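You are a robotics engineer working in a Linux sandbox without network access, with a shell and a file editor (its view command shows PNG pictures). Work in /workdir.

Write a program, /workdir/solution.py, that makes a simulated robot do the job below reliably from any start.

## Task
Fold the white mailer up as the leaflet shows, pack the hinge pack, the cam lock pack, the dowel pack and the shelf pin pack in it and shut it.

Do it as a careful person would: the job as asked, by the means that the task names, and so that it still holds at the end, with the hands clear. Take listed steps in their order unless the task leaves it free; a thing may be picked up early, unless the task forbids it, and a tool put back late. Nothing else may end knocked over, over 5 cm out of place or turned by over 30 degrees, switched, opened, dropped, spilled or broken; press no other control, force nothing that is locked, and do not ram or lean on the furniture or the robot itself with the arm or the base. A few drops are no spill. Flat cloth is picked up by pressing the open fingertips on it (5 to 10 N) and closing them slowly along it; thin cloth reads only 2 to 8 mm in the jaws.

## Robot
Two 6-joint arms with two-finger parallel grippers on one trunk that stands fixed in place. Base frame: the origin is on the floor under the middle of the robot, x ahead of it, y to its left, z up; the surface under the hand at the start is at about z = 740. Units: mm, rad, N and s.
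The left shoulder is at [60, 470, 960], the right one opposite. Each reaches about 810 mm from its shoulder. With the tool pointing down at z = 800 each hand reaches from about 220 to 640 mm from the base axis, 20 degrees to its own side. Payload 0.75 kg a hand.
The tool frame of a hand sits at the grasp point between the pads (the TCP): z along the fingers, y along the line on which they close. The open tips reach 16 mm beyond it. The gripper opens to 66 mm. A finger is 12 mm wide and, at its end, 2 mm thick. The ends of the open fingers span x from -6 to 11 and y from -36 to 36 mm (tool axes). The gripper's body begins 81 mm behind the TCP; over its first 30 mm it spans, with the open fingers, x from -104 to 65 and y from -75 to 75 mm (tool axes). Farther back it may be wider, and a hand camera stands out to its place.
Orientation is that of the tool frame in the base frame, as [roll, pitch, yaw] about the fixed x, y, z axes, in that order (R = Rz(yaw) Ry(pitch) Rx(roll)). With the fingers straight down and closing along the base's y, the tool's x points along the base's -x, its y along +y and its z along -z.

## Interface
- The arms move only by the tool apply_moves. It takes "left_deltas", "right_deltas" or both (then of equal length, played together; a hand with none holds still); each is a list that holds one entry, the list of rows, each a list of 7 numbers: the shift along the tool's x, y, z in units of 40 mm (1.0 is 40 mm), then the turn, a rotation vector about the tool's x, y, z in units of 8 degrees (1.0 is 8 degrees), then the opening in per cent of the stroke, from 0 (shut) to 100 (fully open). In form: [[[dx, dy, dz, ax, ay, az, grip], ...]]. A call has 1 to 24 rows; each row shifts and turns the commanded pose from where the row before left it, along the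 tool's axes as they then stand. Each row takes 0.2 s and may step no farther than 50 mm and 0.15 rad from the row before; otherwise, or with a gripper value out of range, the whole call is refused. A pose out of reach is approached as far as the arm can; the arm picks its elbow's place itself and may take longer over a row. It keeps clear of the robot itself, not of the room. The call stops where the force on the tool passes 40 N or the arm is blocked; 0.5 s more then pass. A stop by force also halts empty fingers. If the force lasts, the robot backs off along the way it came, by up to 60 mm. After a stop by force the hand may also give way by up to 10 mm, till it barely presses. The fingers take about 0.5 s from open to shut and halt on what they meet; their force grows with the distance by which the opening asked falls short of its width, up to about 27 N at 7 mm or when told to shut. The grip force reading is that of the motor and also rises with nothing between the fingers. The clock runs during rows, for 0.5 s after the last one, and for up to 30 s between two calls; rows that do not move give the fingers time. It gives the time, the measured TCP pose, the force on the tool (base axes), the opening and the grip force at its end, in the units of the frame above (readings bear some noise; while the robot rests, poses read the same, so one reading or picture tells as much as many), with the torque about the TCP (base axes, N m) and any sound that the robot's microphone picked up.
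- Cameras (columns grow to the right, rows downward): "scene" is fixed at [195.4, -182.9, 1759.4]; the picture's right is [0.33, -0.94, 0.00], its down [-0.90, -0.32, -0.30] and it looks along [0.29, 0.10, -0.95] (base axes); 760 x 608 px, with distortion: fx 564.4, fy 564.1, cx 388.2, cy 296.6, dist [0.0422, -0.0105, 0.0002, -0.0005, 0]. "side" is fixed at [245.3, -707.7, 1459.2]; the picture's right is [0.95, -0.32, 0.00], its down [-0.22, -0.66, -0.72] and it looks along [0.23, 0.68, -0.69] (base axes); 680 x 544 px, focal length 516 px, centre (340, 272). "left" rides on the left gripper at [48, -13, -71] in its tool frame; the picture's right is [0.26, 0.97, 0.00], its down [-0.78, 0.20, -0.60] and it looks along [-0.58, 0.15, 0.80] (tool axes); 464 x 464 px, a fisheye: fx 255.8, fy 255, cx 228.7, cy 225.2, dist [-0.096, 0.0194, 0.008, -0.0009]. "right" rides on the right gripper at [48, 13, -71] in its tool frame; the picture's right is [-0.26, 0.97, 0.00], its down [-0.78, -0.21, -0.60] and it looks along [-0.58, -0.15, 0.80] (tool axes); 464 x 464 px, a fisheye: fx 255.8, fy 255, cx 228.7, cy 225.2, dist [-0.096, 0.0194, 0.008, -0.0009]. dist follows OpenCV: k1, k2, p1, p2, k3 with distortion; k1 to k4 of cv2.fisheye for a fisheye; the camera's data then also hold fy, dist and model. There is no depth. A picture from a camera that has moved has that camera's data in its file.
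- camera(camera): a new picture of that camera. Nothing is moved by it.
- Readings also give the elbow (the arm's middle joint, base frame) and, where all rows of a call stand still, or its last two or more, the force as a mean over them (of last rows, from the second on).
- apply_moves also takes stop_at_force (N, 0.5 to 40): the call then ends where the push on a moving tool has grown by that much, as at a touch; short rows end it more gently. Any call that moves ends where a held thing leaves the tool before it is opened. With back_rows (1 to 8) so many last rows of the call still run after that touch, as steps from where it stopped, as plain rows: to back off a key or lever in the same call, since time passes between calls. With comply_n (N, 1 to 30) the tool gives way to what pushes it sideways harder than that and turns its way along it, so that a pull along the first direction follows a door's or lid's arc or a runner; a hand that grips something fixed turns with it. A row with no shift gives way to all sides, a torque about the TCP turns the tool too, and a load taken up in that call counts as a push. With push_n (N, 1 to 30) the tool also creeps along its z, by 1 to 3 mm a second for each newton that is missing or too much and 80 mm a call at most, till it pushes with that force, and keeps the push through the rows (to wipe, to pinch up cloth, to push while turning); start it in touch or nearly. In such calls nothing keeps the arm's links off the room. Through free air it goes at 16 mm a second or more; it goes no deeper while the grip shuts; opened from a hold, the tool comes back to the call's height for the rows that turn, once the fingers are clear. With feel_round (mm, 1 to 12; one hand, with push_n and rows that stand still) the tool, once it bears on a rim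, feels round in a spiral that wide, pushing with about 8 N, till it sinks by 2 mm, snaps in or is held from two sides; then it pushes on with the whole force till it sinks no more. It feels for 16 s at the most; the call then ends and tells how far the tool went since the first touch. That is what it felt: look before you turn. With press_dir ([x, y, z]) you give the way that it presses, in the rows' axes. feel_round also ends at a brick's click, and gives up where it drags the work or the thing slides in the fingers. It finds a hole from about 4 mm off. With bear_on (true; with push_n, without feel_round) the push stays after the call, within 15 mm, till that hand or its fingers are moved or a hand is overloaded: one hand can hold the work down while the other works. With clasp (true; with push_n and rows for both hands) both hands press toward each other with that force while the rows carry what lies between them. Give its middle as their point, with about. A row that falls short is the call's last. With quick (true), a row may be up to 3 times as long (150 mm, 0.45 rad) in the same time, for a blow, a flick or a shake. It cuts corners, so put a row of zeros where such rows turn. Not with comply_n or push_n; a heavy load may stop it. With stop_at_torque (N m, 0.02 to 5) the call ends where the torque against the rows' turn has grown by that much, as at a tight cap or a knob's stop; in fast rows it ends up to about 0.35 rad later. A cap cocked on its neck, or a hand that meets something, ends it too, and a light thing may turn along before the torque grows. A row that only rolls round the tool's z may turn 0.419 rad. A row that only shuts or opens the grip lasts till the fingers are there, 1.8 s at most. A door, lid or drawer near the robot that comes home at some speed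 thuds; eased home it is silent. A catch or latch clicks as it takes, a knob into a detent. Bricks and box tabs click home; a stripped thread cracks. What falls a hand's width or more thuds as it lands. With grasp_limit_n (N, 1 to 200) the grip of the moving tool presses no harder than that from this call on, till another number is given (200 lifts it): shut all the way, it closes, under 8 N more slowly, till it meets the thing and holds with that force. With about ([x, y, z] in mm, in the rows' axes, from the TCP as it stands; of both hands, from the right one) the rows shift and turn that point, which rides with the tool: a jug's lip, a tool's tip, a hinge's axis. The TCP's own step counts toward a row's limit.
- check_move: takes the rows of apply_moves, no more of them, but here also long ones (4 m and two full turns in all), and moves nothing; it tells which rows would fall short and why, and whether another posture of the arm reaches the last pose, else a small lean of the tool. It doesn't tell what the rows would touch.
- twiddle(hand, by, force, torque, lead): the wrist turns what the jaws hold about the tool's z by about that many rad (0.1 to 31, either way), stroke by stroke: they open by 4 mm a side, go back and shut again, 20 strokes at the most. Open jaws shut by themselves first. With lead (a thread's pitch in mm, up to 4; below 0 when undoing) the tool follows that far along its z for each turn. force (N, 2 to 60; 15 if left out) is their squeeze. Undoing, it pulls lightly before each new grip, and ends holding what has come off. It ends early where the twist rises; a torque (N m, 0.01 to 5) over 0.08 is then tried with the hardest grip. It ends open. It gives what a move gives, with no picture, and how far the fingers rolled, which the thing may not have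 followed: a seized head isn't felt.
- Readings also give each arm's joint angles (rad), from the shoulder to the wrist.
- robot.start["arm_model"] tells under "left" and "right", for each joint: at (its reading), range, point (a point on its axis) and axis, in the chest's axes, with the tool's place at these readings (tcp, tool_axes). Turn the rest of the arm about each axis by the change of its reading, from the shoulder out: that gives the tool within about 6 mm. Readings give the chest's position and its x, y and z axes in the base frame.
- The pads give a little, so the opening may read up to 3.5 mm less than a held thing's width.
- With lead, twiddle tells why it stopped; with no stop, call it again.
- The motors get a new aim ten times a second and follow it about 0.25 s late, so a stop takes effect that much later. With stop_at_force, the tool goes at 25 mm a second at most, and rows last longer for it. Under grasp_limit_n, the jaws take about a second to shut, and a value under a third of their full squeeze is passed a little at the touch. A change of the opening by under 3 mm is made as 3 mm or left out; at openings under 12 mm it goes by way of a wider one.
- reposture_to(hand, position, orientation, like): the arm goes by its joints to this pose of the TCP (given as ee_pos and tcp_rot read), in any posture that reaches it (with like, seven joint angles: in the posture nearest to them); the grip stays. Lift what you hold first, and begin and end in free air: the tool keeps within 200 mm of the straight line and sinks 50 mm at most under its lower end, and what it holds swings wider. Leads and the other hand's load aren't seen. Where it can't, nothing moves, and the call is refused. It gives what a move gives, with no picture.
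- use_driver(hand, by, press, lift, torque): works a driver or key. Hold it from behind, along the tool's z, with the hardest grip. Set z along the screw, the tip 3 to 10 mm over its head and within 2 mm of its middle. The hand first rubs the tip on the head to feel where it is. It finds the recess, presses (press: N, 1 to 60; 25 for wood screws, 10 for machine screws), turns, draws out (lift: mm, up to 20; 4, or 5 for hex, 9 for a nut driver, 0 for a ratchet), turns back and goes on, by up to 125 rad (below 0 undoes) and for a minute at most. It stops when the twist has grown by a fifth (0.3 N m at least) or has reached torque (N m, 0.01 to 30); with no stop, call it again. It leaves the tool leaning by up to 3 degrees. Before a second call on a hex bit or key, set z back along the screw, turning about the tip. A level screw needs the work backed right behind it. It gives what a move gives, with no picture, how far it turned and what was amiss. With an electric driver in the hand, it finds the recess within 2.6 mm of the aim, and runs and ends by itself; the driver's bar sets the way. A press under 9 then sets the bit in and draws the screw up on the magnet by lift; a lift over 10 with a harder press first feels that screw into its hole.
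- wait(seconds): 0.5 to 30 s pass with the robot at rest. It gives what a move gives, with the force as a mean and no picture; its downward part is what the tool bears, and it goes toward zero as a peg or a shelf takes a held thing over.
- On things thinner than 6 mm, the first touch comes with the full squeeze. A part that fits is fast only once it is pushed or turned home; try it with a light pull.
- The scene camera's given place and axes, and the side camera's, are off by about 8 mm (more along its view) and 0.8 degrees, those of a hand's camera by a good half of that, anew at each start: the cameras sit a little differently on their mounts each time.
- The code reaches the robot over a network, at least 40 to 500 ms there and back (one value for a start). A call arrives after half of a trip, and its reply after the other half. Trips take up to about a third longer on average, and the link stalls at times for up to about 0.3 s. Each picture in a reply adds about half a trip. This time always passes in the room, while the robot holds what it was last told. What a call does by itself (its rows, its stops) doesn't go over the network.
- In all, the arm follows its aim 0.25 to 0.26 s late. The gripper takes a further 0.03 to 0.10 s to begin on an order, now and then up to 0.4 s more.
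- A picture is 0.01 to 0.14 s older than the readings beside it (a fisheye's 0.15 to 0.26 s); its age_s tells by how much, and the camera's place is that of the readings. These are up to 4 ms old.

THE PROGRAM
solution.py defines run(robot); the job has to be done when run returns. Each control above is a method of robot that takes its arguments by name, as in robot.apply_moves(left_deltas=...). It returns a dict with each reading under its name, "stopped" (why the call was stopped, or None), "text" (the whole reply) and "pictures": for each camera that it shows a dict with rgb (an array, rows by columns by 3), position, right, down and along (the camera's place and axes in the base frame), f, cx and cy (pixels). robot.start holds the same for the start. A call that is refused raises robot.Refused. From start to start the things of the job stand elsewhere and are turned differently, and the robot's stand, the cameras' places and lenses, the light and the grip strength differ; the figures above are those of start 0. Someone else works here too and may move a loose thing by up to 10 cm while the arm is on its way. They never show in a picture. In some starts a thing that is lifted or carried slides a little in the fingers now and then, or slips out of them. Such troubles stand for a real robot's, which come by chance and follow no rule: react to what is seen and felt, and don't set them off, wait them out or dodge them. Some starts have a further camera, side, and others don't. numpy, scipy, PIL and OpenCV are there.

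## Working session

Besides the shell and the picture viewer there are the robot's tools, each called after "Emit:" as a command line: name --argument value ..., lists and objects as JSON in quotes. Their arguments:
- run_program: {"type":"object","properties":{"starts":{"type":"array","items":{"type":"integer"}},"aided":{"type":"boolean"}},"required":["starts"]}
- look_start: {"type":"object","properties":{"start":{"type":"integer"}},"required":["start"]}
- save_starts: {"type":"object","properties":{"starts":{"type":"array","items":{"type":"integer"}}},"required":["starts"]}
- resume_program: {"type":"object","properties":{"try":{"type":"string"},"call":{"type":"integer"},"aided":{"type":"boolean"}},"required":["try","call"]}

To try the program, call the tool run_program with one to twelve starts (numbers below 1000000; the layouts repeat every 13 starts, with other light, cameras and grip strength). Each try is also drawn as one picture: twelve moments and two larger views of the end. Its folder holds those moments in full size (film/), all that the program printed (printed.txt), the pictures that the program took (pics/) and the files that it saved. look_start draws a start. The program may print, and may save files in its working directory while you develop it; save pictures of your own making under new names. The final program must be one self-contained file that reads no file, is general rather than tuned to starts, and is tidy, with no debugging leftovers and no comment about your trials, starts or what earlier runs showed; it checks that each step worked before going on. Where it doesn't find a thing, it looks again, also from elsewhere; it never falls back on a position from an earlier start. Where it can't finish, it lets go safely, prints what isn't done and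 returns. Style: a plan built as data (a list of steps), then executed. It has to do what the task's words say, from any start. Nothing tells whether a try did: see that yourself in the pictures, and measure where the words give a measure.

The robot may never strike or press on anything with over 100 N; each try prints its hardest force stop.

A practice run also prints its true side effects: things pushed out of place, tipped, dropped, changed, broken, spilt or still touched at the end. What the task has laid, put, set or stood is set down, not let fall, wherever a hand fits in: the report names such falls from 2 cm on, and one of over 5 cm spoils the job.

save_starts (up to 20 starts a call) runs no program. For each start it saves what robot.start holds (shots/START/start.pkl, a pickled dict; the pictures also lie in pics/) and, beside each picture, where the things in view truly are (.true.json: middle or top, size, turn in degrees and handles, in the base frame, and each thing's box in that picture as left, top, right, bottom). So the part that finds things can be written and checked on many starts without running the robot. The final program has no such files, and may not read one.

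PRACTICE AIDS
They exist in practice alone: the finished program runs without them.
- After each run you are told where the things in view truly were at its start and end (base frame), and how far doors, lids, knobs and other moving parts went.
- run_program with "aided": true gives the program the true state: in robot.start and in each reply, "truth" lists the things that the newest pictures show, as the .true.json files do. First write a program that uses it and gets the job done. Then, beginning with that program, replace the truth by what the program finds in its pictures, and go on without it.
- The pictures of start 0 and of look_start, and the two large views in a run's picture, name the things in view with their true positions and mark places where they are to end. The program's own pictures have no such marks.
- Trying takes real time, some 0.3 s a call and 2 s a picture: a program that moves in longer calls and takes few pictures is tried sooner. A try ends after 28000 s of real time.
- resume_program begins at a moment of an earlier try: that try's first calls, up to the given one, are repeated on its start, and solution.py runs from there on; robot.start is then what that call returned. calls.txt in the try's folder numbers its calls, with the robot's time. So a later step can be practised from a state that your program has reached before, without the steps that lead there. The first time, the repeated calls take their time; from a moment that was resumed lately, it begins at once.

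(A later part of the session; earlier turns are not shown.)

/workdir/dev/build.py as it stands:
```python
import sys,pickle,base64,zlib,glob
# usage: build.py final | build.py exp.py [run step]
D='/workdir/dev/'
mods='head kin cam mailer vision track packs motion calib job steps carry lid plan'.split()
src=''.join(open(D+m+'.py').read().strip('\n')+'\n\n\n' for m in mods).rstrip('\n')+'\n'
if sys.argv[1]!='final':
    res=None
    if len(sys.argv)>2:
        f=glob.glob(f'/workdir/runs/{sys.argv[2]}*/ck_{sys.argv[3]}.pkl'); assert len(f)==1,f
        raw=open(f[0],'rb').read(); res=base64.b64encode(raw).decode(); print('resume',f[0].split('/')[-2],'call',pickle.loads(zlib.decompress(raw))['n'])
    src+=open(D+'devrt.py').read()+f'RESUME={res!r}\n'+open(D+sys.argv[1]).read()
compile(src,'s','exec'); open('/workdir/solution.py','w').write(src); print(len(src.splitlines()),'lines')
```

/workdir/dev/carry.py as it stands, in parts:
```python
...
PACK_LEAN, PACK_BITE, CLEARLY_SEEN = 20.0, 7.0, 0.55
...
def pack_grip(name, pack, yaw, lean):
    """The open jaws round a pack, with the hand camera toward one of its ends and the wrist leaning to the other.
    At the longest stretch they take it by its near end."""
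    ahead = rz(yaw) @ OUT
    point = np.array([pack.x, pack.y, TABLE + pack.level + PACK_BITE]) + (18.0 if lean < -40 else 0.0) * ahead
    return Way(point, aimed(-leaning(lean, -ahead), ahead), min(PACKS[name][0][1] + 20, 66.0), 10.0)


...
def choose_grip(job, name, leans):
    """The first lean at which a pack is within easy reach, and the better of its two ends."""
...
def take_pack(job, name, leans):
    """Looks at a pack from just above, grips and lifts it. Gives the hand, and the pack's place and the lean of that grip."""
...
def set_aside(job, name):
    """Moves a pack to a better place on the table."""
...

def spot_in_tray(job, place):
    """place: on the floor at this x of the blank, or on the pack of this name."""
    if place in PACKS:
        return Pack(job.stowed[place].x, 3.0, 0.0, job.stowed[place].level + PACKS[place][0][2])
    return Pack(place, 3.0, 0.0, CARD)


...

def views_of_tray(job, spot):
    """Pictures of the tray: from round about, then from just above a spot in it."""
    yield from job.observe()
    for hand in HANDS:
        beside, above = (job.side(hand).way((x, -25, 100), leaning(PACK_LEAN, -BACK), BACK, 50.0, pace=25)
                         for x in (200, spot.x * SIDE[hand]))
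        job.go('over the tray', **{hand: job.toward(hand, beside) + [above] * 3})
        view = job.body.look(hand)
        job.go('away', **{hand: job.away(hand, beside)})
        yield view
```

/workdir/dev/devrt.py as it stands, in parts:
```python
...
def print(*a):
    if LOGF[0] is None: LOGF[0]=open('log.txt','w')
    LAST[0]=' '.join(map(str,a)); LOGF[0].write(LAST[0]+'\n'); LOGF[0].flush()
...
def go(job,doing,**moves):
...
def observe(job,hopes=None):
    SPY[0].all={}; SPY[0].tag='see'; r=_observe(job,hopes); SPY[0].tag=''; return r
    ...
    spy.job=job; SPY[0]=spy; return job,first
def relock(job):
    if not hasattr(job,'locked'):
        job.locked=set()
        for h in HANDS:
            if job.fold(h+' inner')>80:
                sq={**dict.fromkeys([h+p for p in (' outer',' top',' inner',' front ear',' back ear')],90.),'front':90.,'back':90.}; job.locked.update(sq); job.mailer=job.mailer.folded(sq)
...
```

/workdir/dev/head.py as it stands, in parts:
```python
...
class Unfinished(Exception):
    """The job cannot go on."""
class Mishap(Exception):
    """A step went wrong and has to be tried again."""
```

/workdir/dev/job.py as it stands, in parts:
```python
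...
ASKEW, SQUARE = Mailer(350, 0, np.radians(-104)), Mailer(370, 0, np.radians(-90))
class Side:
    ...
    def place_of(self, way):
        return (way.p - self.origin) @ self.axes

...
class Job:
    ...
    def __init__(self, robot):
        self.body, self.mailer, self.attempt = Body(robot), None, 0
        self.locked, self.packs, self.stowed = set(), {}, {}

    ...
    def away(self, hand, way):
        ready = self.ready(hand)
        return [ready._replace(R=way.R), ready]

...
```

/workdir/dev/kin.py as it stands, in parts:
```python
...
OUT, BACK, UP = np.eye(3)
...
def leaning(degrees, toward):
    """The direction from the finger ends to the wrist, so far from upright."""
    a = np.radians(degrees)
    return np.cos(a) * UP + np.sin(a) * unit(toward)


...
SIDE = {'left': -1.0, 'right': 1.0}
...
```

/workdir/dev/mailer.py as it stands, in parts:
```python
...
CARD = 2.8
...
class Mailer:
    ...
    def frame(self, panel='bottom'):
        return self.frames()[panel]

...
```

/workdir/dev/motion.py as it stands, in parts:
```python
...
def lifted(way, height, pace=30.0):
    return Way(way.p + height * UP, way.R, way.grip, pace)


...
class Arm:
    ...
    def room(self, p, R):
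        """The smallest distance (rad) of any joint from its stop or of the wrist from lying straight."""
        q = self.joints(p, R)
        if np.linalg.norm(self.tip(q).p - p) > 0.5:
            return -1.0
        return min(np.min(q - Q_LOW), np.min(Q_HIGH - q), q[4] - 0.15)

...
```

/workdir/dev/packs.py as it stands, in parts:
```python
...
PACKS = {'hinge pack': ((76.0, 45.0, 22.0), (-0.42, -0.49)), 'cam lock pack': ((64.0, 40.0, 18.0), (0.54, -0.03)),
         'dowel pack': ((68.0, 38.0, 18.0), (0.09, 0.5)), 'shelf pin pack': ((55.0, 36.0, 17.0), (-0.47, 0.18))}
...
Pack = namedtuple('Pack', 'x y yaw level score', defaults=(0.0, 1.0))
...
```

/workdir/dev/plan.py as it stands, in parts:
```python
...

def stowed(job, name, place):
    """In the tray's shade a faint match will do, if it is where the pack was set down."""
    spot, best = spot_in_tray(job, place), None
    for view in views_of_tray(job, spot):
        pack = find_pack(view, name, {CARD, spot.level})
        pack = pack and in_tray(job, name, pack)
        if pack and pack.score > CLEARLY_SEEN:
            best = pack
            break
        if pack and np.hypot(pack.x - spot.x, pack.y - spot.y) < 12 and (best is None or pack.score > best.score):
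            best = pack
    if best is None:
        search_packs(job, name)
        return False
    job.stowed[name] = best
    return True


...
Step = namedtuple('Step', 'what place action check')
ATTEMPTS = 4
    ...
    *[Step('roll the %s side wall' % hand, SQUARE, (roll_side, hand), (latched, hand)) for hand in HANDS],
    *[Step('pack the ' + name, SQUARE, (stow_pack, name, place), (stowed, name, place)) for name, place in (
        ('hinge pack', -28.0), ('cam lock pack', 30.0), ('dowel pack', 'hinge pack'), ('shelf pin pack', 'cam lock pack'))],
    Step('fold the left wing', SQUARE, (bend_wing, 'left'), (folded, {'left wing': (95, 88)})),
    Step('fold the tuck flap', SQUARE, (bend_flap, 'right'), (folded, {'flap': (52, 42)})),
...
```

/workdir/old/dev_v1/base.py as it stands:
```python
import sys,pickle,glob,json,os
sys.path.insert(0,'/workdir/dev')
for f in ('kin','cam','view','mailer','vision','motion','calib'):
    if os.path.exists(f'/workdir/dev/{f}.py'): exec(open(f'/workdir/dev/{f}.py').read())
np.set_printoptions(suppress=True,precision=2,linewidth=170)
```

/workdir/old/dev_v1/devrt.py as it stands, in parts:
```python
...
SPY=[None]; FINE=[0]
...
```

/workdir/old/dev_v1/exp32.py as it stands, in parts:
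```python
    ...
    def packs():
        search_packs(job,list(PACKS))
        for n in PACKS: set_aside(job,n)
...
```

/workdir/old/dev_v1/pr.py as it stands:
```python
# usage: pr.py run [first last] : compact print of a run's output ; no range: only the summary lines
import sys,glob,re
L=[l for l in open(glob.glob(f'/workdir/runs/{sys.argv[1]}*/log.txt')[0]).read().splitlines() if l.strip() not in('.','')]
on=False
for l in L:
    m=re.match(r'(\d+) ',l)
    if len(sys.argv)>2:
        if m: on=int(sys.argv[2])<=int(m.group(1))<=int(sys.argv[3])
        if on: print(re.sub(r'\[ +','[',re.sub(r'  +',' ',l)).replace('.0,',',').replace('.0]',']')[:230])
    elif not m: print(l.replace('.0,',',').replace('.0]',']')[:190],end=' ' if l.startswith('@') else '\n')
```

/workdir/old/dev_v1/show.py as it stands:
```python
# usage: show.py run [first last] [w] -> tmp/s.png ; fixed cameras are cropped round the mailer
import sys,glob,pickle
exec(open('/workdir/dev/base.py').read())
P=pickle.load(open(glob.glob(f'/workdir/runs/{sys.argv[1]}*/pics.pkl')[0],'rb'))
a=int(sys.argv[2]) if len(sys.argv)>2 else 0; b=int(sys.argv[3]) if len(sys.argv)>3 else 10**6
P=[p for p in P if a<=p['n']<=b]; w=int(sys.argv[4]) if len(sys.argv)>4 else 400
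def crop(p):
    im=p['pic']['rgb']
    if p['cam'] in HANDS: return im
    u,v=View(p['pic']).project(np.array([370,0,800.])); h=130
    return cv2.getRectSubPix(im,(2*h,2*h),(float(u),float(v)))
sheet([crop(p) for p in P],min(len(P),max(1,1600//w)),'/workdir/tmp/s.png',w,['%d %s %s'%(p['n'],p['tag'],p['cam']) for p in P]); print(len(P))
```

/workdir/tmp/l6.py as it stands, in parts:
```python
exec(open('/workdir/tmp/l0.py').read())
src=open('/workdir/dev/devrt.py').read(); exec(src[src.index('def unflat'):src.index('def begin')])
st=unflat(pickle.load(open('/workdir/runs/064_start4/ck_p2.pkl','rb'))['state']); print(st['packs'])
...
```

Emit:
resume_program --try "073_start39" --call 341 --aided true

```text
start 39: the program ran to its end; ended at 1137 s after 106 calls; force stops 0; side effects: none; picture: runs/076_start39/film.png
truly, at the start (base frame, mm): white mailer middle [339.0, -84.0, 741.0], turned -121.0 degrees; hinge pack middle [683.0, 164.0, 751.0], turned 13.0 degrees; white mailer inside top [342.0, -86.0, 743.0], turned -121.0 degrees; cam lock pack middle [479.0, 331.0, 749.0], turned 121.0 degrees; dowel pack middle [385.0, -405.0, 749.0], turned -13.0 degrees; shelf pin pack middle [567.0, -364.0, 748.0], turned 8.0 degrees; white mailer left front ear middle [329.0, 62.0, 741.0], turned to -0.0 degrees (shut 90.0, open 0.0); white mailer left wall top middle [423.0, 53.0, 741.0], turned to 0.0 degrees (shut 90.0, open 0.0); white mailer left inner wall middle [440.0, 81.0, 741.0], turned to 0.0 degrees (shut 90.0, open 0.0); white mailer left outer wall middle [406.0, 25.0, 741.0], turned to -0.0 degrees (shut 90.0, open 0.0); white mailer front wall middle [266.0, -39.0, 741.0], turned to 0.0 degrees (shut 90.0, open 0.0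); white mailer left back ear middle [474.0, -26.0, 741.0], turned to 0.0 degrees (shut 90.0, open 0.0); white mailer right back ear middle [348.0, -231.0, 741.0], turned to 0.0 degrees (shut 90.0, open 0.0); white mailer right outer wall middle [272.0, -193.0, 741.0], turned to -0.0 degrees (shut 90.0, open 0.0); white mailer right lid wing middle [428.0, -266.0, 741.0], turned to 0.0 degrees (shut 90.0, open 0.0); white mailer back wall middle [412.0, -129.0, 741.0], turned to -0.0 degrees (shut 90.0, open 0.0)
truly, at the end (base frame, mm): white mailer middle [363.0, -2.0, 741.0], turned -90.0 degrees; hinge pack middle [369.0, 26.0, 754.0], turned 0.0 degrees; cam lock pack middle [360.0, -34.0, 752.0], turned 0.0 degrees; dowel pack middle [365.0, 27.0, 774.0], turned 178.0 degrees; shelf pin pack middle [366.0, -33.0, 769.0], turned 0.0 degrees; white mailer right wall top middle [362.0, -97.0, 800.0], turned to 90.6 degrees (shut 90.0, open 0.0); white mailer left wall top middle [363.0, 93.0, 801.0], turned to 81.7 degrees (shut 90.0, open 0.0); white mailer right outer wall middle [362.0, -101.0, 771.0], turned to 89.5 degrees (shut 90.0, open 0.0); white mailer left outer wall middle [363.0, 96.0, 771.0], turned to 89.6 degrees (shut 90.0, open 0.0); white mailer right inner wall middle [362.0, -94.0, 771.0], turned to 88.7 degrees (shut 90.0, open 0.0); white mailer right lid wing middle [362.0, -87.0, 778.0], turned to 94.4 degrees (shut 90.0, open 0.0); white mailer left inner wall middle [363.0, 89.0, 772.0], turned to 97.5 degrees (shut 90.0, open 0.0); white mailer left lid wing middle [363.0, 83.0, 778.0], turned to 95.0 degrees (shut 90.0, open 0.0); white mailer lid middle [363.0, -2.0, 799.0], turned to 90.2 degrees (shut 90.0, open 0.0); white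 mailer tuck flap middle [309.0, -2.0, 772.0], turned to 89.4 degrees (shut 90.0, open 0.0); white mailer front wall middle [306.0, -2.0, 771.0], turned to 89.2 degrees (shut 90.0, open 0.0)
truly, parts that move: white mailer left front ear turns from 90 (shut) to 0 (open) degrees: -0 at the start, -0 to -0 on the way, -0 at the end; white mailer left wall top turns from 90 (shut) to 0 (open) degrees: 0 at the start, 0 to 81.7 on the way, 81.7 at the end; white mailer left inner wall turns from 90 (shut) to 0 (open) degrees: 0 at the start, 0 to 97.8 on the way, 97.5 at the end; white mailer left outer wall turns from 90 (shut) to 0 (open) degrees: -0 at the start, -0 to 89.6 on the way, 89.6 at the end; white mailer front wall turns from 90 (shut) to 0 (open) degrees: 0 at the start, 0 to 91.3 on the way, 89.2 at the end; white mailer left back ear turns from 90 (shut) to 0 (open) degrees: 0 at the start, 0 to 0 on the way, 0 at the end; white mailer right back ear turns from 90 (shut) to 0 (open) degrees: 0 at the start, 0 to 0 on the way, 0 at the end; white mailer right outer wall turns from 90 (shut) to 0 (open) degrees: -0 at the start, -0 to 89.5 on the way, 89.5 at the end
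@18 press the lid shut: call 447, 1136 s, attempts 1
```

```bash
cd /workdir; python3 dev/pr.py '076_start39' 340 420 | sed -E 's/ (lbe|lfe|rbe|rfe|lo|ro|rt|ri|front|li)=[0-9]+//g' | cut -c1-200;  python3 dev/pr.py '076_start39' | tail -8
```

```text
== 076_start39
344 pinch the front wall | r [33 -55 39] e[-2 1 1] F[1 -1 1] o2 M[364 -4 742] -90 t0 back=89 lt=82 lid=7
345 bear down | r [34 -55 38] e[-1 0 1] F[1 -1 16] o2 M[364 -4 741] -90 t0 back=89 lt=82 lid=7
346 lean the lid back | l [-253 -35 152] e[-3 -5 2] F[-2 -3 1] o66 M[364 -4 741] -90 t0 back=89 lt=82 lid=7
347 lean the lid back | l [-251 -34 151] e[-1 -4 1] F[0 4 -2] o0 M[364 -4 741] -90 t0 back=89 lt=82 lid=7
348 lean the lid back | l [-157 -30 154] e[1 0 -2] F[-3 -1 2] o0 M[364 -4 741] -90 t0 back=89 lt=82 lid=7
349 lean the lid back | l [-70 24 118] e[0 0 0] F[-4 -2 2] o0 M[364 -4 741] -90 t0 back=89 lt=82 lid=7
350 lean the lid back | l [-69 51 126] e[1 0 0] F[-3 -5 3] o0 M[364 -4 741] -90 t0 back=89 lt=82 lid=3
351 lean the lid back | l [-72 70 124] e[-2 3 -1] F[-1 -7 2] o0 M[364 -4 741] -90 t0 back=89 lt=82 lid=-9
352 lean the lid back | l [-72 70 123] e[-2 3 -2] F[-3 -5 2] o0 M[364 -4 741] -90 t0 back=89 lt=82 lid=-9
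353 lean the lid back | l [-72 70 123] e[-2 3 -2] F[-2 -6 2] o0 M[364 -4 741] -90 t0 back=89 lt=82 lid=-9
354 lean the lid back | l [-72 71 124] e[-2 4 -1] F[-2 -5 2] o0 M[364 -4 741] -90 t0 back=89 lt=82 lid=-9
355 lean the lid back | l [-72 71 124] e[-2 4 -1] F[-1 -5 1] o0 M[364 -4 741] -90 t0 back=89 lt=82 lid=-10
356 off the lid | l [-160 -33 157] e[-2 -3 2] F[2 2 -3] o0 M[364 -4 741] -90 t0 back=89 lt=82
357 behind the wing | l [-120 79 117] e[0 0 -1] F[-1 -4 2] o0 M[364 -4 741] -90 t0 back=89 lt=82
358 bend the wing | l [-127 47 114] e[-1 -9 -4] F[2 6 -4] o0 M[364 -4 742] -90 t0 back=91 lw=16 lt=82 lid=7
359 bend the wing | l [-126 32 113] e[0 -8 -3] F[0 6 -3] o0 M[364 -4 742] -90 t1 back=91 lw=32 lt=82 lid=8
360 bend the wing | l [-118 21 117] e[-1 -6 1] F[-1 4 -3] o0 M[364 -4 742] -90 t0 back=91 lw=53 lt=82 lid=8
361 bend the wing | l [-98 18 124] e[4 -1 7] F[-3 0 -3] o0 M[364 -4 741] -90 t0 back=91 lw=83 lt=82 lid=3
362 bend the wing | l [-79 17 131] e[5 -1 9] F[-2 -1 -4] o0 M[364 -4 741] -90 t0 back=91 lw=106 lt=82
363 bend the wing | l [-68 25 131] e[1 1 3] F[-5 -3 2] o0 M[364 -4 741] -90 t0 back=91 lw=121 lt=82 lid=-3
364 bend the wing | l [-58 38 131] e[0 4 3] F[-4 -3 2] o0 M[364 -4 741] -90 t0 back=91 lw=140 lt=82 lid=-5
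365 bend the wing | l [-51 51 129] e[-1 3 1] F[-4 -4 2] o0 M[364 -4 741] -90 t0 back=91 lw=160 lt=82 lid=-6
367 ease off | l [-251 -32 152] e[-1 -2 2] F[1 4 -1] o0 M[364 -4 741] -90 t0 back=89 lw=162 lt=82
369 off the front wall | r [250 -29 150] e[0 1 0] F[-2 4 -1] o32 M[364 -4 741] -90 t0 back=89 lw=95 lt=82
 see 373 c0.54 M(366 -4 -90) off(2 0 0.1) lid=-2/-2 lt=90/82!/98! lw=96/95
@14 fold the left wing: call 373, 944 s, attempts 1
375 pinch the front wall | l [-33 -56 38] e[2 0 1] F[-2 -2 2] o2 M[364 -4 741] -90 t0 back=89 lw=95 lt=82
376 bear down | l [-33 -56 38] e[2 0 1] F[7 2 18] o2 M[364 -4 741] -90 t0 back=89 lw=95 lt=82
378 pinch the flap | r [55 63 188] e[1 2 0] F[4 -5 0] o2 M[364 -4 741] -90 t0 back=89 lw=95 lt=82 lid=-2
380 bend the flap | r [55 44 171] e[1 1 1] F[5 -4 5] o2 M[364 -4 741] -90 t0 back=88 lw=95 lt=82 flap=92
382 ease off | r [54 48 182] e[0 1 1] F[1 0 -4] o24 M[364 -3 741] -90 t0 back=89 lw=95 lt=82 flap=52
383 off the flap | r [251 -28 151] e[1 2 1] F[0 5 -2] o24 M[364 -3 741] -90 t0 back=89 lw=95 lt=82 flap=52
385 off the front wall | l [-251 -33 151] e[-1 -3 1] F[3 4 0] o32 M[364 -3 741] -90 t0 back=89 lw=95 lt=82 flap=52
 see 389 c0.56 M(366 -2 -90) off(2 1 0.3) lid=-1/-1 flap=53/52 lt=90/82!/98!
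@15 fold the tuck flap: call 389, 1001 s, attempts 1
391 pinch the front wall | l [-33 -56 38] e[2 0 1] F[-5 -4 1] o2 M[365 -3 742] -90 t0 back=89 lw=95 lt=82 flap=52
392 bear down | l [-33 -55 38] e[2 0 0] F[7 3 20] o2 M[365 -3 741] -90 t0 back=89 lw=95 lt=82 flap=52
393 behind the wing | r [120 82 118] e[0 2 0] F[2 -4 2] o0 M[365 -3 741] -90 t0 back=89 lw=95 lt=82 flap=52
394 bend the wing | r [126 52 114] e[-1 -4 -5] F[-1 5 -4] o0 M[365 -3 742] -90 t0 back=91 lw=95 lt=82 rw=12 flap=52
395 bend the wing | r [124 37 114] e[-1 -4 -3] F[-2 6 -4] o0 M[365 -3 742] -90 t1 back=91 lw=95 lt=82 rw=26 flap=52
396 bend the wing | r [117 27 118] e[0 0 1] F[0 5 -3] o0 M[365 -3 742] -90 t1 back=91 lw=95 lt=82 rw=42 flap=52
397 bend the wing | r [102 17 118] e[-1 -2 1] F[2 0 -2] o0 M[365 -3 742] -90 t0 back=91 lw=95 lt=82 rw=73 flap=52
398 bend the wing | r [83 18 124] e[-1 -1 1] F[3 0 -3] o0 M[365 -3 742] -90 t0 back=91 lw=95 lt=82 rw=100 flap=52
399 bend the wing | r [70 27 130] e[1 3 2] F[5 -2 1] o0 M[365 -3 742] -90 t0 back=91 lw=95 lt=82 lid=-2 rw=118 flap=52
400 bend the wing | r [59 39 131] e[1 4 2] F[5 -4 3] o0 M[365 -3 741] -90 t0 back=91 lw=95 lt=82 lid=-6 rw=137 flap=52
401 bend the wing | r [53 52 128] e[3 3 0] F[5 -4 2] o0 M[365 -3 741] -90 t0 back=91 lw=95 lt=82 lid=-6 rw=159 flap=52
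403 ease off | r [251 -28 150] e[1 2 0] F[-1 4 -1] o0 M[364 -3 741] -90 t0 back=89 lw=95 lt=82 rw=161 flap=52
405 off the front wall | l [-250 -32 150] e[0 -2 0] F[2 5 -1] o32 M[364 -3 741] -90 t0 back=89 lw=95 lt=82 rw=94 flap=52
 see 409 c0.54 M(366 -2 -90) off(2 1 0.2) lid=-1/-2 lt=90/82!/98! rw=96/94
@16 fold the right wing: call 409, 1056 s, attempts 1
410 beside the wall | l [-94 -15 76] e[1 0 -2] F[-2 -3 2] o0 M[364 -3 741] -90 t0 back=89 lw=95 lt=82 rw=94 flap=52
411 pin the wall | l [-93 -13 70] e[1 2 -1] F[-3 -2 2] o0 M[364 -3 741] -90 t0 back=89 lw=95 lt=82 rw=94 flap=52
412 pin the wall | l [-93 -13 68] e[2 2 1] F[0 -1 3] o0 M[364 -3 741] -90 t0 back=89 lw=95 lt=82 rw=94 flap=52
413 pin the wall | l [-96 -16 62] e[-1 -1 -1] F[2 5 6] o0 M[364 -3 741] -90 t0 back=89 lw=95 lt=82 rw=94 flap=52
414 pin the wall | l [-96 -17 62] e[-2 -2 -1] F[3 3 16] o0 M[364 -3 742] -90 t0 back=89 lw=95 lt=82 rw=94 flap=52
415 over the flap | r [-29 59 205] e[-1 1 9] F[-4 2 2] o42 M[364 -2 742] -90 t0 back=89 lw=95 lt=82 rw=94 flap=52
416 steer the flap in | r [-27 35 180] e[1 5 4] F[-8 7 4] o42 M[364 -2 741] -90 t0 back=90 lw=95 lt=82 lid=8 rw=94 flap=65
417 steer the flap in | r [-27 17 165] e[1 2 1] F[-6 5 5] o42 M[364 -2 741] -90 t0 back=91 lw=95 lt=82 lid=15 rw=94 flap=82
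418 steer the flap in | r [-27 -4 143] e[1 -4 -5] F[-5 2 3] o42 M[364 -2 741] -90 t0 back=91 lw=95 lt=82 lid=28 rw=94 flap=91
419 steer the flap in | r [-30 -16 128] e[-2 -6 -4] F[-6 2 4] o42 M[364 -2 741] -90 t0 back=91 lw=95 lt=82 lid=37 rw=94 flap=94
420 steer the flap in | r [-31 -15 118] e[-3 1 2] F[-3 -1 6] o43 M[364 -2 741] -90 t0 back=91 lw=95 lt=82 lid=41 rw=94 flap=108
 see 389 c0.56 M(366 -2 -90) off(2 1 0.3) lid=-1/-1 flap=53/52 lt=90/82! li=90/98!
@15 fold the tuck flap: call 389, 1001 s, attempts 1
 see 409 c0.54 M(366 -2 -90) off(2 1 0.2) lid=-1/-2 lt=90/82! li=90/98! rw=96/94
@16 fold the right wing: call 409, 1056 s, attempts 1
 see 435 c0.49 M(364 -1 -90) off(1 1 -0.0) lid=84/82 flap=90/97 lt=90/82! li=90/98!
@17 tuck the lid in: call 435, 1101 s, attempts 1
 see 447 c0.57 M(363 -1 -90) off(-0 1 0.1) lid=92/90 flap=74/89! lt=90/82! li=90/98!
@18 press the lid shut: call 447, 1136 s, attempts 1
```

```bash
cd /workdir; grep -l "carry" runs/*/log.txt | wc -l; grep -B1 -A2 -E "held thing" runs/*/log.txt | grep -B1 -A1 -E "^runs/[^ ]*-[0-9]+ (carry|set down|grip)" | sed -E 's/ (lbe|lfe|rbe|rfe|lo|ro|rt|ri|front|li|lt|back|lid)=[0-9]+//g' | cut -c1-230 | head -40; grep -c -E "^[0-9]+ carry " runs/0[567]*/log.txt | awk -F: '{s+=$2} END {print s, "carries"}'; grep -h "slipped\|Trouble while trying to \(pack\|make\)" runs/*/log.txt | cut -c1-200
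```

```text
38
--
runs/066_start0/log.txt-44 grip | l [-379  149   12] e[-1 -2 -7] F[ 0 11 -4] o44  M[339 -84 741] -121 t0 
runs/066_start0/log.txt:   [45] ['stopped in row 4 (left hand): the held thing left the tool; the commanded pose is now the measured one']
runs/066_start0/log.txt-45 carry | l [-392  126   36] e[0 0 0] F[ 1 -2 -0] o0  M[339 -84 741] -121 t0 
runs/066_start0/log.txt:Trouble while trying to make room: carry: stopped in row 4 (left hand): the held thing left the tool; the commanded pose is now the measured one.
--
--
runs/067_start1/log.txt-254 grip | l [-439  -61   19] e[-0 -1  0] F[ 2  3 -4] o44  M[368 4 741] -89 t0
runs/067_start1/log.txt:   [255] ['stopped in row 21 (left hand): the held thing left the tool; the commanded pose is now the measured one']
runs/067_start1/log.txt-255 carry | l [-352  -30   56] e[0 0 0] F[ 2  2 -2] o0  M[368 4 741] -89 t0
runs/067_start1/log.txt:Trouble while trying to pack the hinge pack: carry: stopped in row 21 (left hand): the held thing left the tool; the commanded pose is now the measured one.
--
--
runs/069_start14/log.txt-269 grip | l [-340   88   17] e[-0 -2 -2] F[ 1  5 -4] o39  M[370 3 741] -90 t0
runs/069_start14/log.txt:   [271] ['stopped in row 21 (left hand): the held thing left the tool; the commanded pose is now the measured one']
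runs/069_start14/log.txt-271 carry | l [-221  -23   67] e[0 0 0] F[-0  0 -1] o0  M[370 3 741] -90 t0
runs/069_start14/log.txt:Trouble while trying to pack the cam lock pack: carry: stopped in row 21 (left hand): the held thing left the tool; the commanded pose is now the measured one.
--
--
runs/073_start42/log.txt-282 grip | l [-422  -97   22] e[-0 -6  3] F[-0  0 -3] o39  M[362 -2 741] -90 t0
runs/073_start42/log.txt:   [284] ['stopped in row 13 (left hand): the held thing left the tool; the commanded pose is now the measured one']
runs/073_start42/log.txt-284 carry | l [-252  -21   54] e[0 0 0] F[-0  1  1] o0  M[362 -2 741] -90 t0
runs/073_start42/log.txt:Trouble while trying to pack the cam lock pack: carry: stopped in row 13 (left hand): the held thing left the tool; the commanded pose is now the measured one.
252 carries
Trouble while trying to make room: carry: stopped in row 4 (left hand): the held thing left the tool; the commanded pose is now the measured one.
Trouble while trying to make room: the hinge pack could not be picked up.
Trouble while trying to pack the hinge pack: carry: stopped in row 21 (left hand): the held thing left the tool; the commanded pose is now the measured one.
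Trouble while trying to pack the cam lock pack: carry: stopped in row 21 (left hand): the held thing left the tool; the commanded pose is now the measured one.
Trouble while trying to make room: the hinge pack could not be picked up.
Trouble while trying to pack the cam lock pack: carry: stopped in row 13 (left hand): the held thing left the tool; the commanded pose is now the measured one.
```

```bash
cd /workdir; for r in runs/073_*; do grep "^@2 " $r/log.txt | sed -E 's/T\[[^]]*\]//g; s/ s[01]\.[0-9]+//g' | cut -c1-150; done; cp -r dev old/dev_076; python3 - <<'E'
s=open('dev/carry.py').read()
old=s[s.index('def spot_in_tray'):s.index('def views_of_tray')]
new='''def spot_in_tray(job, hand, name):
    """The packs go in two stacks of two, each on its hand's side if there is room."""
    for side in (SIDE[hand], -SIDE[hand]):
        stack = [(key, pack) for key, pack in job.stowed.items() if pack.x * side > 0]
        if not stack:
            return Pack(side * (53 - PACKS[name][0][1] / 2), 3.0, 0.0, CARD)
        if len(stack) == 1:
            key, below = stack[0]
            return Pack(below.x, 3.0, 0.0, below.level + PACKS[key][0][2])
    raise Unfinished('there is no room in the mailer')


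def stow_pack(job, name):
    if job.packs[name] and not choose_grip(job, name, [PACK_LEAN]):
        set_aside(job, name)
    hand, pack, lean = take_pack(job, name, [PACK_LEAN])
    side, origin = job.side(hand), pack_grip(name, pack, pack.yaw, lean)
    job.spots[name] = spot = spot_in_tray(job, hand, name)
    x = spot.x * SIDE[hand]

    def way(x, y, z, pace):
        return side.way((x, y, z), leaning(lean, -BACK), BACK, None, pace=pace)

    into = [way(200, -13, 90, 20), way(x, -13, 90, 30), way(x, -6, 68, 12)]
    goal = way(x, spot.y, spot.level + PACK_BITE, 10)
    ways = [lifted(origin, 47, 12), way(330, -22, 54, 25), way(230, -13, 54, 25), *into, lifted(goal, 12, 10)]
    carry_pack(job, hand, name, origin, ways, goal)
    job.go('out of the tray', **{hand: into[:0:-1] + job.away(hand, goal)})


'''
open('dev/carry.py','w').write(s.replace(old,new))
s=open('dev/job.py').read()
s=s.replace("self.locked, self.packs, self.stowed = set(), {}, {}","self.locked, self.packs, self.spots, self.stowed = set(), {}, {}, {}")
open('dev/job.py','w').write(s)
s=open('dev/plan.py').read()
s=s.replace('''def stowed(job, name, place):''','def stowed(job, name):').replace("spot, best = spot_in_tray(job, place), None","spot, best = job.spots.get(name, Pack(0.0, 0.0, 0.0, CARD)), None")
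s=s.replace('''    *[Step('pack the ' + name, SQUARE, (stow_pack, name, place), (stowed, name, place)) for name, place in (
        ('hinge pack', -28.0), ('cam lock pack', 30.0), ('dowel pack', 'hinge pack'), ('shelf pin pack', 'cam lock pack'))],
''','''    *[Step('pack the ' + name, SQUARE, (stow_pack, name), (stowed, name)) for name in PACKS],
''')
open('dev/plan.py','w').write(s)
s=open('dev/devrt.py').read()
s=s.replace("def relock(job):\n","def relock(job):\n    job.__dict__.setdefault('spots',{})\n")
open('dev/devrt.py','w').write(s)
E
cat > dev/e1.py <<'E'
LAST_STEP=13; ATTEMPTS=1
DROP={'hinge pack':120,'cam lock pack':70,'dowel pack':88,'shelf pin pack':104}
def carry_pack(job, hand, name, origin, ways, goal):
    side=job.side(hand); ways=[w._replace(grip=0.0) for w in ways]
    a,b=ways[3],ways[4]; xa,xb=side.place_of(a)[0],side.place_of(b)[0]
    at=lambda x:a._replace(p=a.p+(b.p-a.p)*(x-xa)/(xb-xa),pace=30)
    job.go('carry',**{hand:ways[:4]+[at(DROP[name])]*3})
    job.go('drop',**{hand:[at(DROP[name])._replace(grip=PACKS[name][0][1]+10)]*4})
    raise Mishap('test')
def has_worked(job,step):
    job.observe(); name=step.action[1]; t=SPY[0].all.get(name); p,R=job.mailer.frame()
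    if t: print('  LANDED',name,(np.array(t['centre'])-p)@R,t['yaw'],t.get('tilt'))
    return True
E
python3 dev/build.py e1.py 073_start40 9
```

```text
@2 make room: call 68, 113 s, attempts 1 h:(420 399 -70) c:(520 342 -80) d:(319 -420 -11) s:(449 -320 22)
@2 make room: call 70, 152 s, attempts 1 h:(431 449 -54) c:(457 339 -65) d:(418 -339 -89) s:(538 -341 -24)
@2 make room: call 61, 105 s, attempts 1 h:(577 366 31) c:(480 398 -88) d:(279 -420 -48) s:(459 -339 -20)
@2 make room: call 69, 116 s, attempts 1 h:(582 417 25) c:(500 340 -87) d:(560 -341 -16) s:(444 -341 -43)
@2 make room: call 77, 158 s, attempts 1 h:(578 361 -38) c:(380 419 -27) d:(278 -401 -51) s:(577 -340 -81)
@2 make room: call 68, 119 s, attempts 1 h:(338 417 -4) c:(539 339 19) d:(512 -421 40) s:(438 -339 37)
@2 make room: call 88, 129 s, attempts 2 h:(580 357 15) c:(479 330 -59) d:(378 -418 -13) s:(560 -358 -22)
@2 make room: call 69, 146 s, attempts 1 h:(298 438 -83) c:(459 341 85) d:(430 -359 56) s:(537 -340 -67)
@2 make room: call 73, 118 s, attempts 1 h:(401 410 -56) c:(539 341 39) d:(418 -339 87) s:(537 -341 40)
@2 make room: call 68, 119 s, attempts 1 h:(517 339 8) c:(270 416 40) d:(280 -418 19) s:(547 -316 -9)
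resume 073_start40 call 249
1988 lines
```

Emit:
resume_program --try "073_start40" --call 249 --aided true

```text
start 40: the program ran to its end; ended at 965 s after 90 calls; force stops 0; side effects: sp pack hinge was dropped, not set down; sp pack cam was dropped, not set down; sp pack dowel was dropped, not set down; sp pack shelf was dropped, not set down; hinge pack was let fall 7 cm into its place; cam lock pack was let fall 7 cm into its place; picture: runs/077_start40/film.png
truly, at the start (base frame, mm): white mailer middle [302.0, 1.0, 741.0], turned -111.0 degrees; hinge pack middle [290.0, 371.0, 751.0], turned -83.0 degrees; white mailer inside top [306.0, 0.0, 743.0], turned -111.0 degrees; cam lock pack middle [456.0, 302.0, 749.0], turned 85.0 degrees; dowel pack middle [433.0, -359.0, 749.0], turned 56.0 degrees; shelf pin pack middle [510.0, -232.0, 748.0], turned -66.0 degrees; white mailer left inner wall middle [372.0, 181.0, 741.0], turned to 0.0 degrees (shut 90.0, open 0.0); white mailer left wall top middle [361.0, 151.0, 741.0], turned to 0.0 degrees (shut 90.0, open 0.0); white mailer left outer wall middle [349.0, 120.0, 741.0], turned to -0.0 degrees (shut 90.0, open 0.0); white mailer left front ear middle [267.0, 144.0, 741.0], turned to -0.0 degrees (shut 90.0, open 0.0); white mailer left back ear middle [425.0, 82.0, 741.0], turned to 0.0 degrees (shut 90.0, open 0.0); white mailer right back ear middle [337.0, -141.0, 741.0], turned to 0.0 degrees (shut 90.0, open 0.0); white mailer right outer wall middle [256.0, -118.0, 741.0], turned to -0.0 degrees (shut 90.0, open 0.0); white mailer back wall middle [382.0, -30.0, 741.0], turned to -0.0 degrees (shut 90.0, open 0.0); white mailer right lid wing middle [422.0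, -162.0, 741.0], turned to 0.0 degrees (shut 90.0, open 0.0); white mailer right wall top middle [244.0, -149.0, 741.0], turned to 0.0 degrees (shut 90.0, open 0.0)
truly, at the end (base frame, mm): white mailer middle [369.0, 1.0, 741.0], turned -90.0 degrees; hinge pack middle [352.0, 165.0, 751.0], turned 176.0 degrees; white mailer inside top [373.0, 0.0, 743.0], turned -90.0 degrees; cam lock pack middle [356.0, 70.0, 752.0], turned 179.0 degrees; dowel pack middle [352.0, -51.0, 752.0], turned 180.0 degrees; shelf pin pack middle [342.0, -153.0, 748.0], turned -179.0 degrees; white mailer right lid wing middle [418.0, -108.0, 856.0], turned to 0.6 degrees (shut 90.0, open 0.0); white mailer left lid wing middle [419.0, 109.0, 856.0], turned to 0.0 degrees (shut 90.0, open 0.0); white mailer right wall top middle [368.0, -95.0, 801.0], turned to 89.8 degrees (shut 90.0, open 0.0); white mailer left wall top middle [369.0, 96.0, 801.0], turned to 89.6 degrees (shut 90.0, open 0.0); white mailer right outer wall middle [368.0, -98.0, 771.0], turned to 89.5 degrees (shut 90.0, open 0.0); white mailer left outer wall middle [369.0, 99.0, 771.0], turned to 89.5 degrees (shut 90.0, open 0.0); white mailer right front ear middle [337.0, -95.0, 770.0], turned to 89.5 degrees (shut 90.0, open 0.0); white mailer left front ear middle [338.0, 96.0, 770.0], turned to 89.5 degrees (shut 90.0, open 0.0); white mailer right inner wall middle [368.0, -91.0, 772.0], turned to 89.5 degrees (shut 90.0, open 0.0); white mailer left inner wall middle [369.0, 92.0, 772.0], turned to 89.7 degrees (shut 90.0, open 0.0)
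truly, parts that move: white mailer left inner wall turns from 90 (shut) to 0 (open) degrees: 0 at the start, 0 to 109.9 on the way, 89.7 at the end; white mailer left wall top turns from 90 (shut) to 0 (open) degrees: 0 at the start, -0.8 to 98.1 on the way, 89.6 at the end; white mailer left outer wall turns from 90 (shut) to 0 (open) degrees: -0 at the start, -0.3 to 90.4 on the way, 89.5 at the end; white mailer left front ear turns from 90 (shut) to 0 (open) degrees: -0 at the start, -37.7 to 136.7 on the way, 89.5 at the end; white mailer left back ear turns from 90 (shut) to 0 (open) degrees: 0 at the start, -8 to 131.3 on the way, 89.5 at the end; white mailer right back ear turns from 90 (shut) to 0 (open) degrees: 0 at the start, -1.1 to 132.3 on the way, 89.5 at the end; white mailer right outer wall turns from 90 (shut) to 0 (open) degrees: -0 at the start, -0 to 90.4 on the way, 89.5 at the end; white mailer back wall turns from 90 (shut) to 0 (open) degrees: -0 at the start, -0 to 89.3 on the way, 89.3 at the end
@13 pack the shelf pin pack: call 339, 962 s, attempts 1 h:(298 438 96 s0.88)T[352 165 751] TILT c:(460 342 266 s1.00)T[356  70 752] d:(430 -359 236 s1.01)T[352 -51 752] TILT s:(539 -340 115 s1.03)T[
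```

```bash
cd /workdir; python3 dev/pr.py '077_start40' | grep -v "^ see" | cut -c1-200; ls runs/077_start40/pics | tail -5; cat dev/show.py
```

```text
== 077_start40
Trouble while trying to pack the hinge pack: test.
 LANDED hinge pack [-165.7 -15. 9.6] 176.0 180
@10 pack the hinge pack: call 271, 812 s, attempts 1 h:(298 438 96 s0.88)T[352 165 751] TILT c:(459 341 85 s1.17)T[461 343 749] d:(430 -359 56 s1.15)T[ 433 -359 749] s:(537 -340 -67 s1.14)T[ 541 -340 
Trouble while trying to pack the cam lock pack: test.
 LANDED cam lock pack [-70.6 -10.7 10.6] 179.0 0
@11 pack the cam lock pack: call 294, 864 s, attempts 1 h:(298 438 96 s0.88)T[352 165 751] TILT c:(460 342 266 s1.00)T[356 70 752] d:(430 -359 56 s1.15)T[ 433 -359 749] s:(537 -340 -67 s1.14)T[ 541 -3
Trouble while trying to pack the dowel pack: test.
 LANDED dowel pack [ 50.6 -14.3 10.6] 180.0 180
@12 pack the dowel pack: call 316, 912 s, attempts 1 h:(298 438 96 s0.88)T[352 165 751] TILT c:(460 342 266 s1.00)T[356 70 752] d:(430 -359 236 s1.01)T[352 -51 752] TILT s:(537 -340 -67 s1.14)T[ 541 -
Trouble while trying to pack the shelf pin pack: test.
 LANDED shelf pin pack [152.5 -23.9 6.6] -179.0 180
@13 pack the shelf pin pack: call 339, 962 s, attempts 1 h:(298 438 96 s0.88)T[352 165 751] TILT c:(460 342 266 s1.00)T[356 70 752] d:(430 -359 236 s1.01)T[352 -51 752] TILT s:(539 -340 115 s1.03)T[ 3
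390_scene.png
391_left.json
391_left.png
392_right.json
392_right.png
# usage: show.py run [first last] [w] [cams] -> tmp/s.png ; fixed cameras are cropped round the mailer
exec(open('/workdir/dev/base.py').read())
a=int(sys.argv[2]) if len(sys.argv)>2 else 0; b=int(sys.argv[3]) if len(sys.argv)>3 else 10**6
P=load_pics(sys.argv[1],a,b); w=int(sys.argv[4]) if len(sys.argv)>4 else 400
if len(sys.argv)>5: P=[p for p in P if p['cam'] in sys.argv[5]]
def crop(p):
    im=p['pic']['rgb']
    if p['cam'] in HANDS or w>=600: return im
    u,v=View(p['pic']).project(np.array([370,0,800.])); h=int(p['pic']['f']*0.23)
    return cv2.getRectSubPix(im,(2*h,2*h),(float(u),float(v)))
sheet([crop(p) for p in P],min(len(P),max(1,1600//w)),'/workdir/tmp/s.png',w,['%d %s %s'%(p['n'],p['tag'],p['cam']) for p in P]); print(len(P))
```

```bash
cd /workdir; python3 dev/show.py 077_start40 336 340 500
```

```text
3
```

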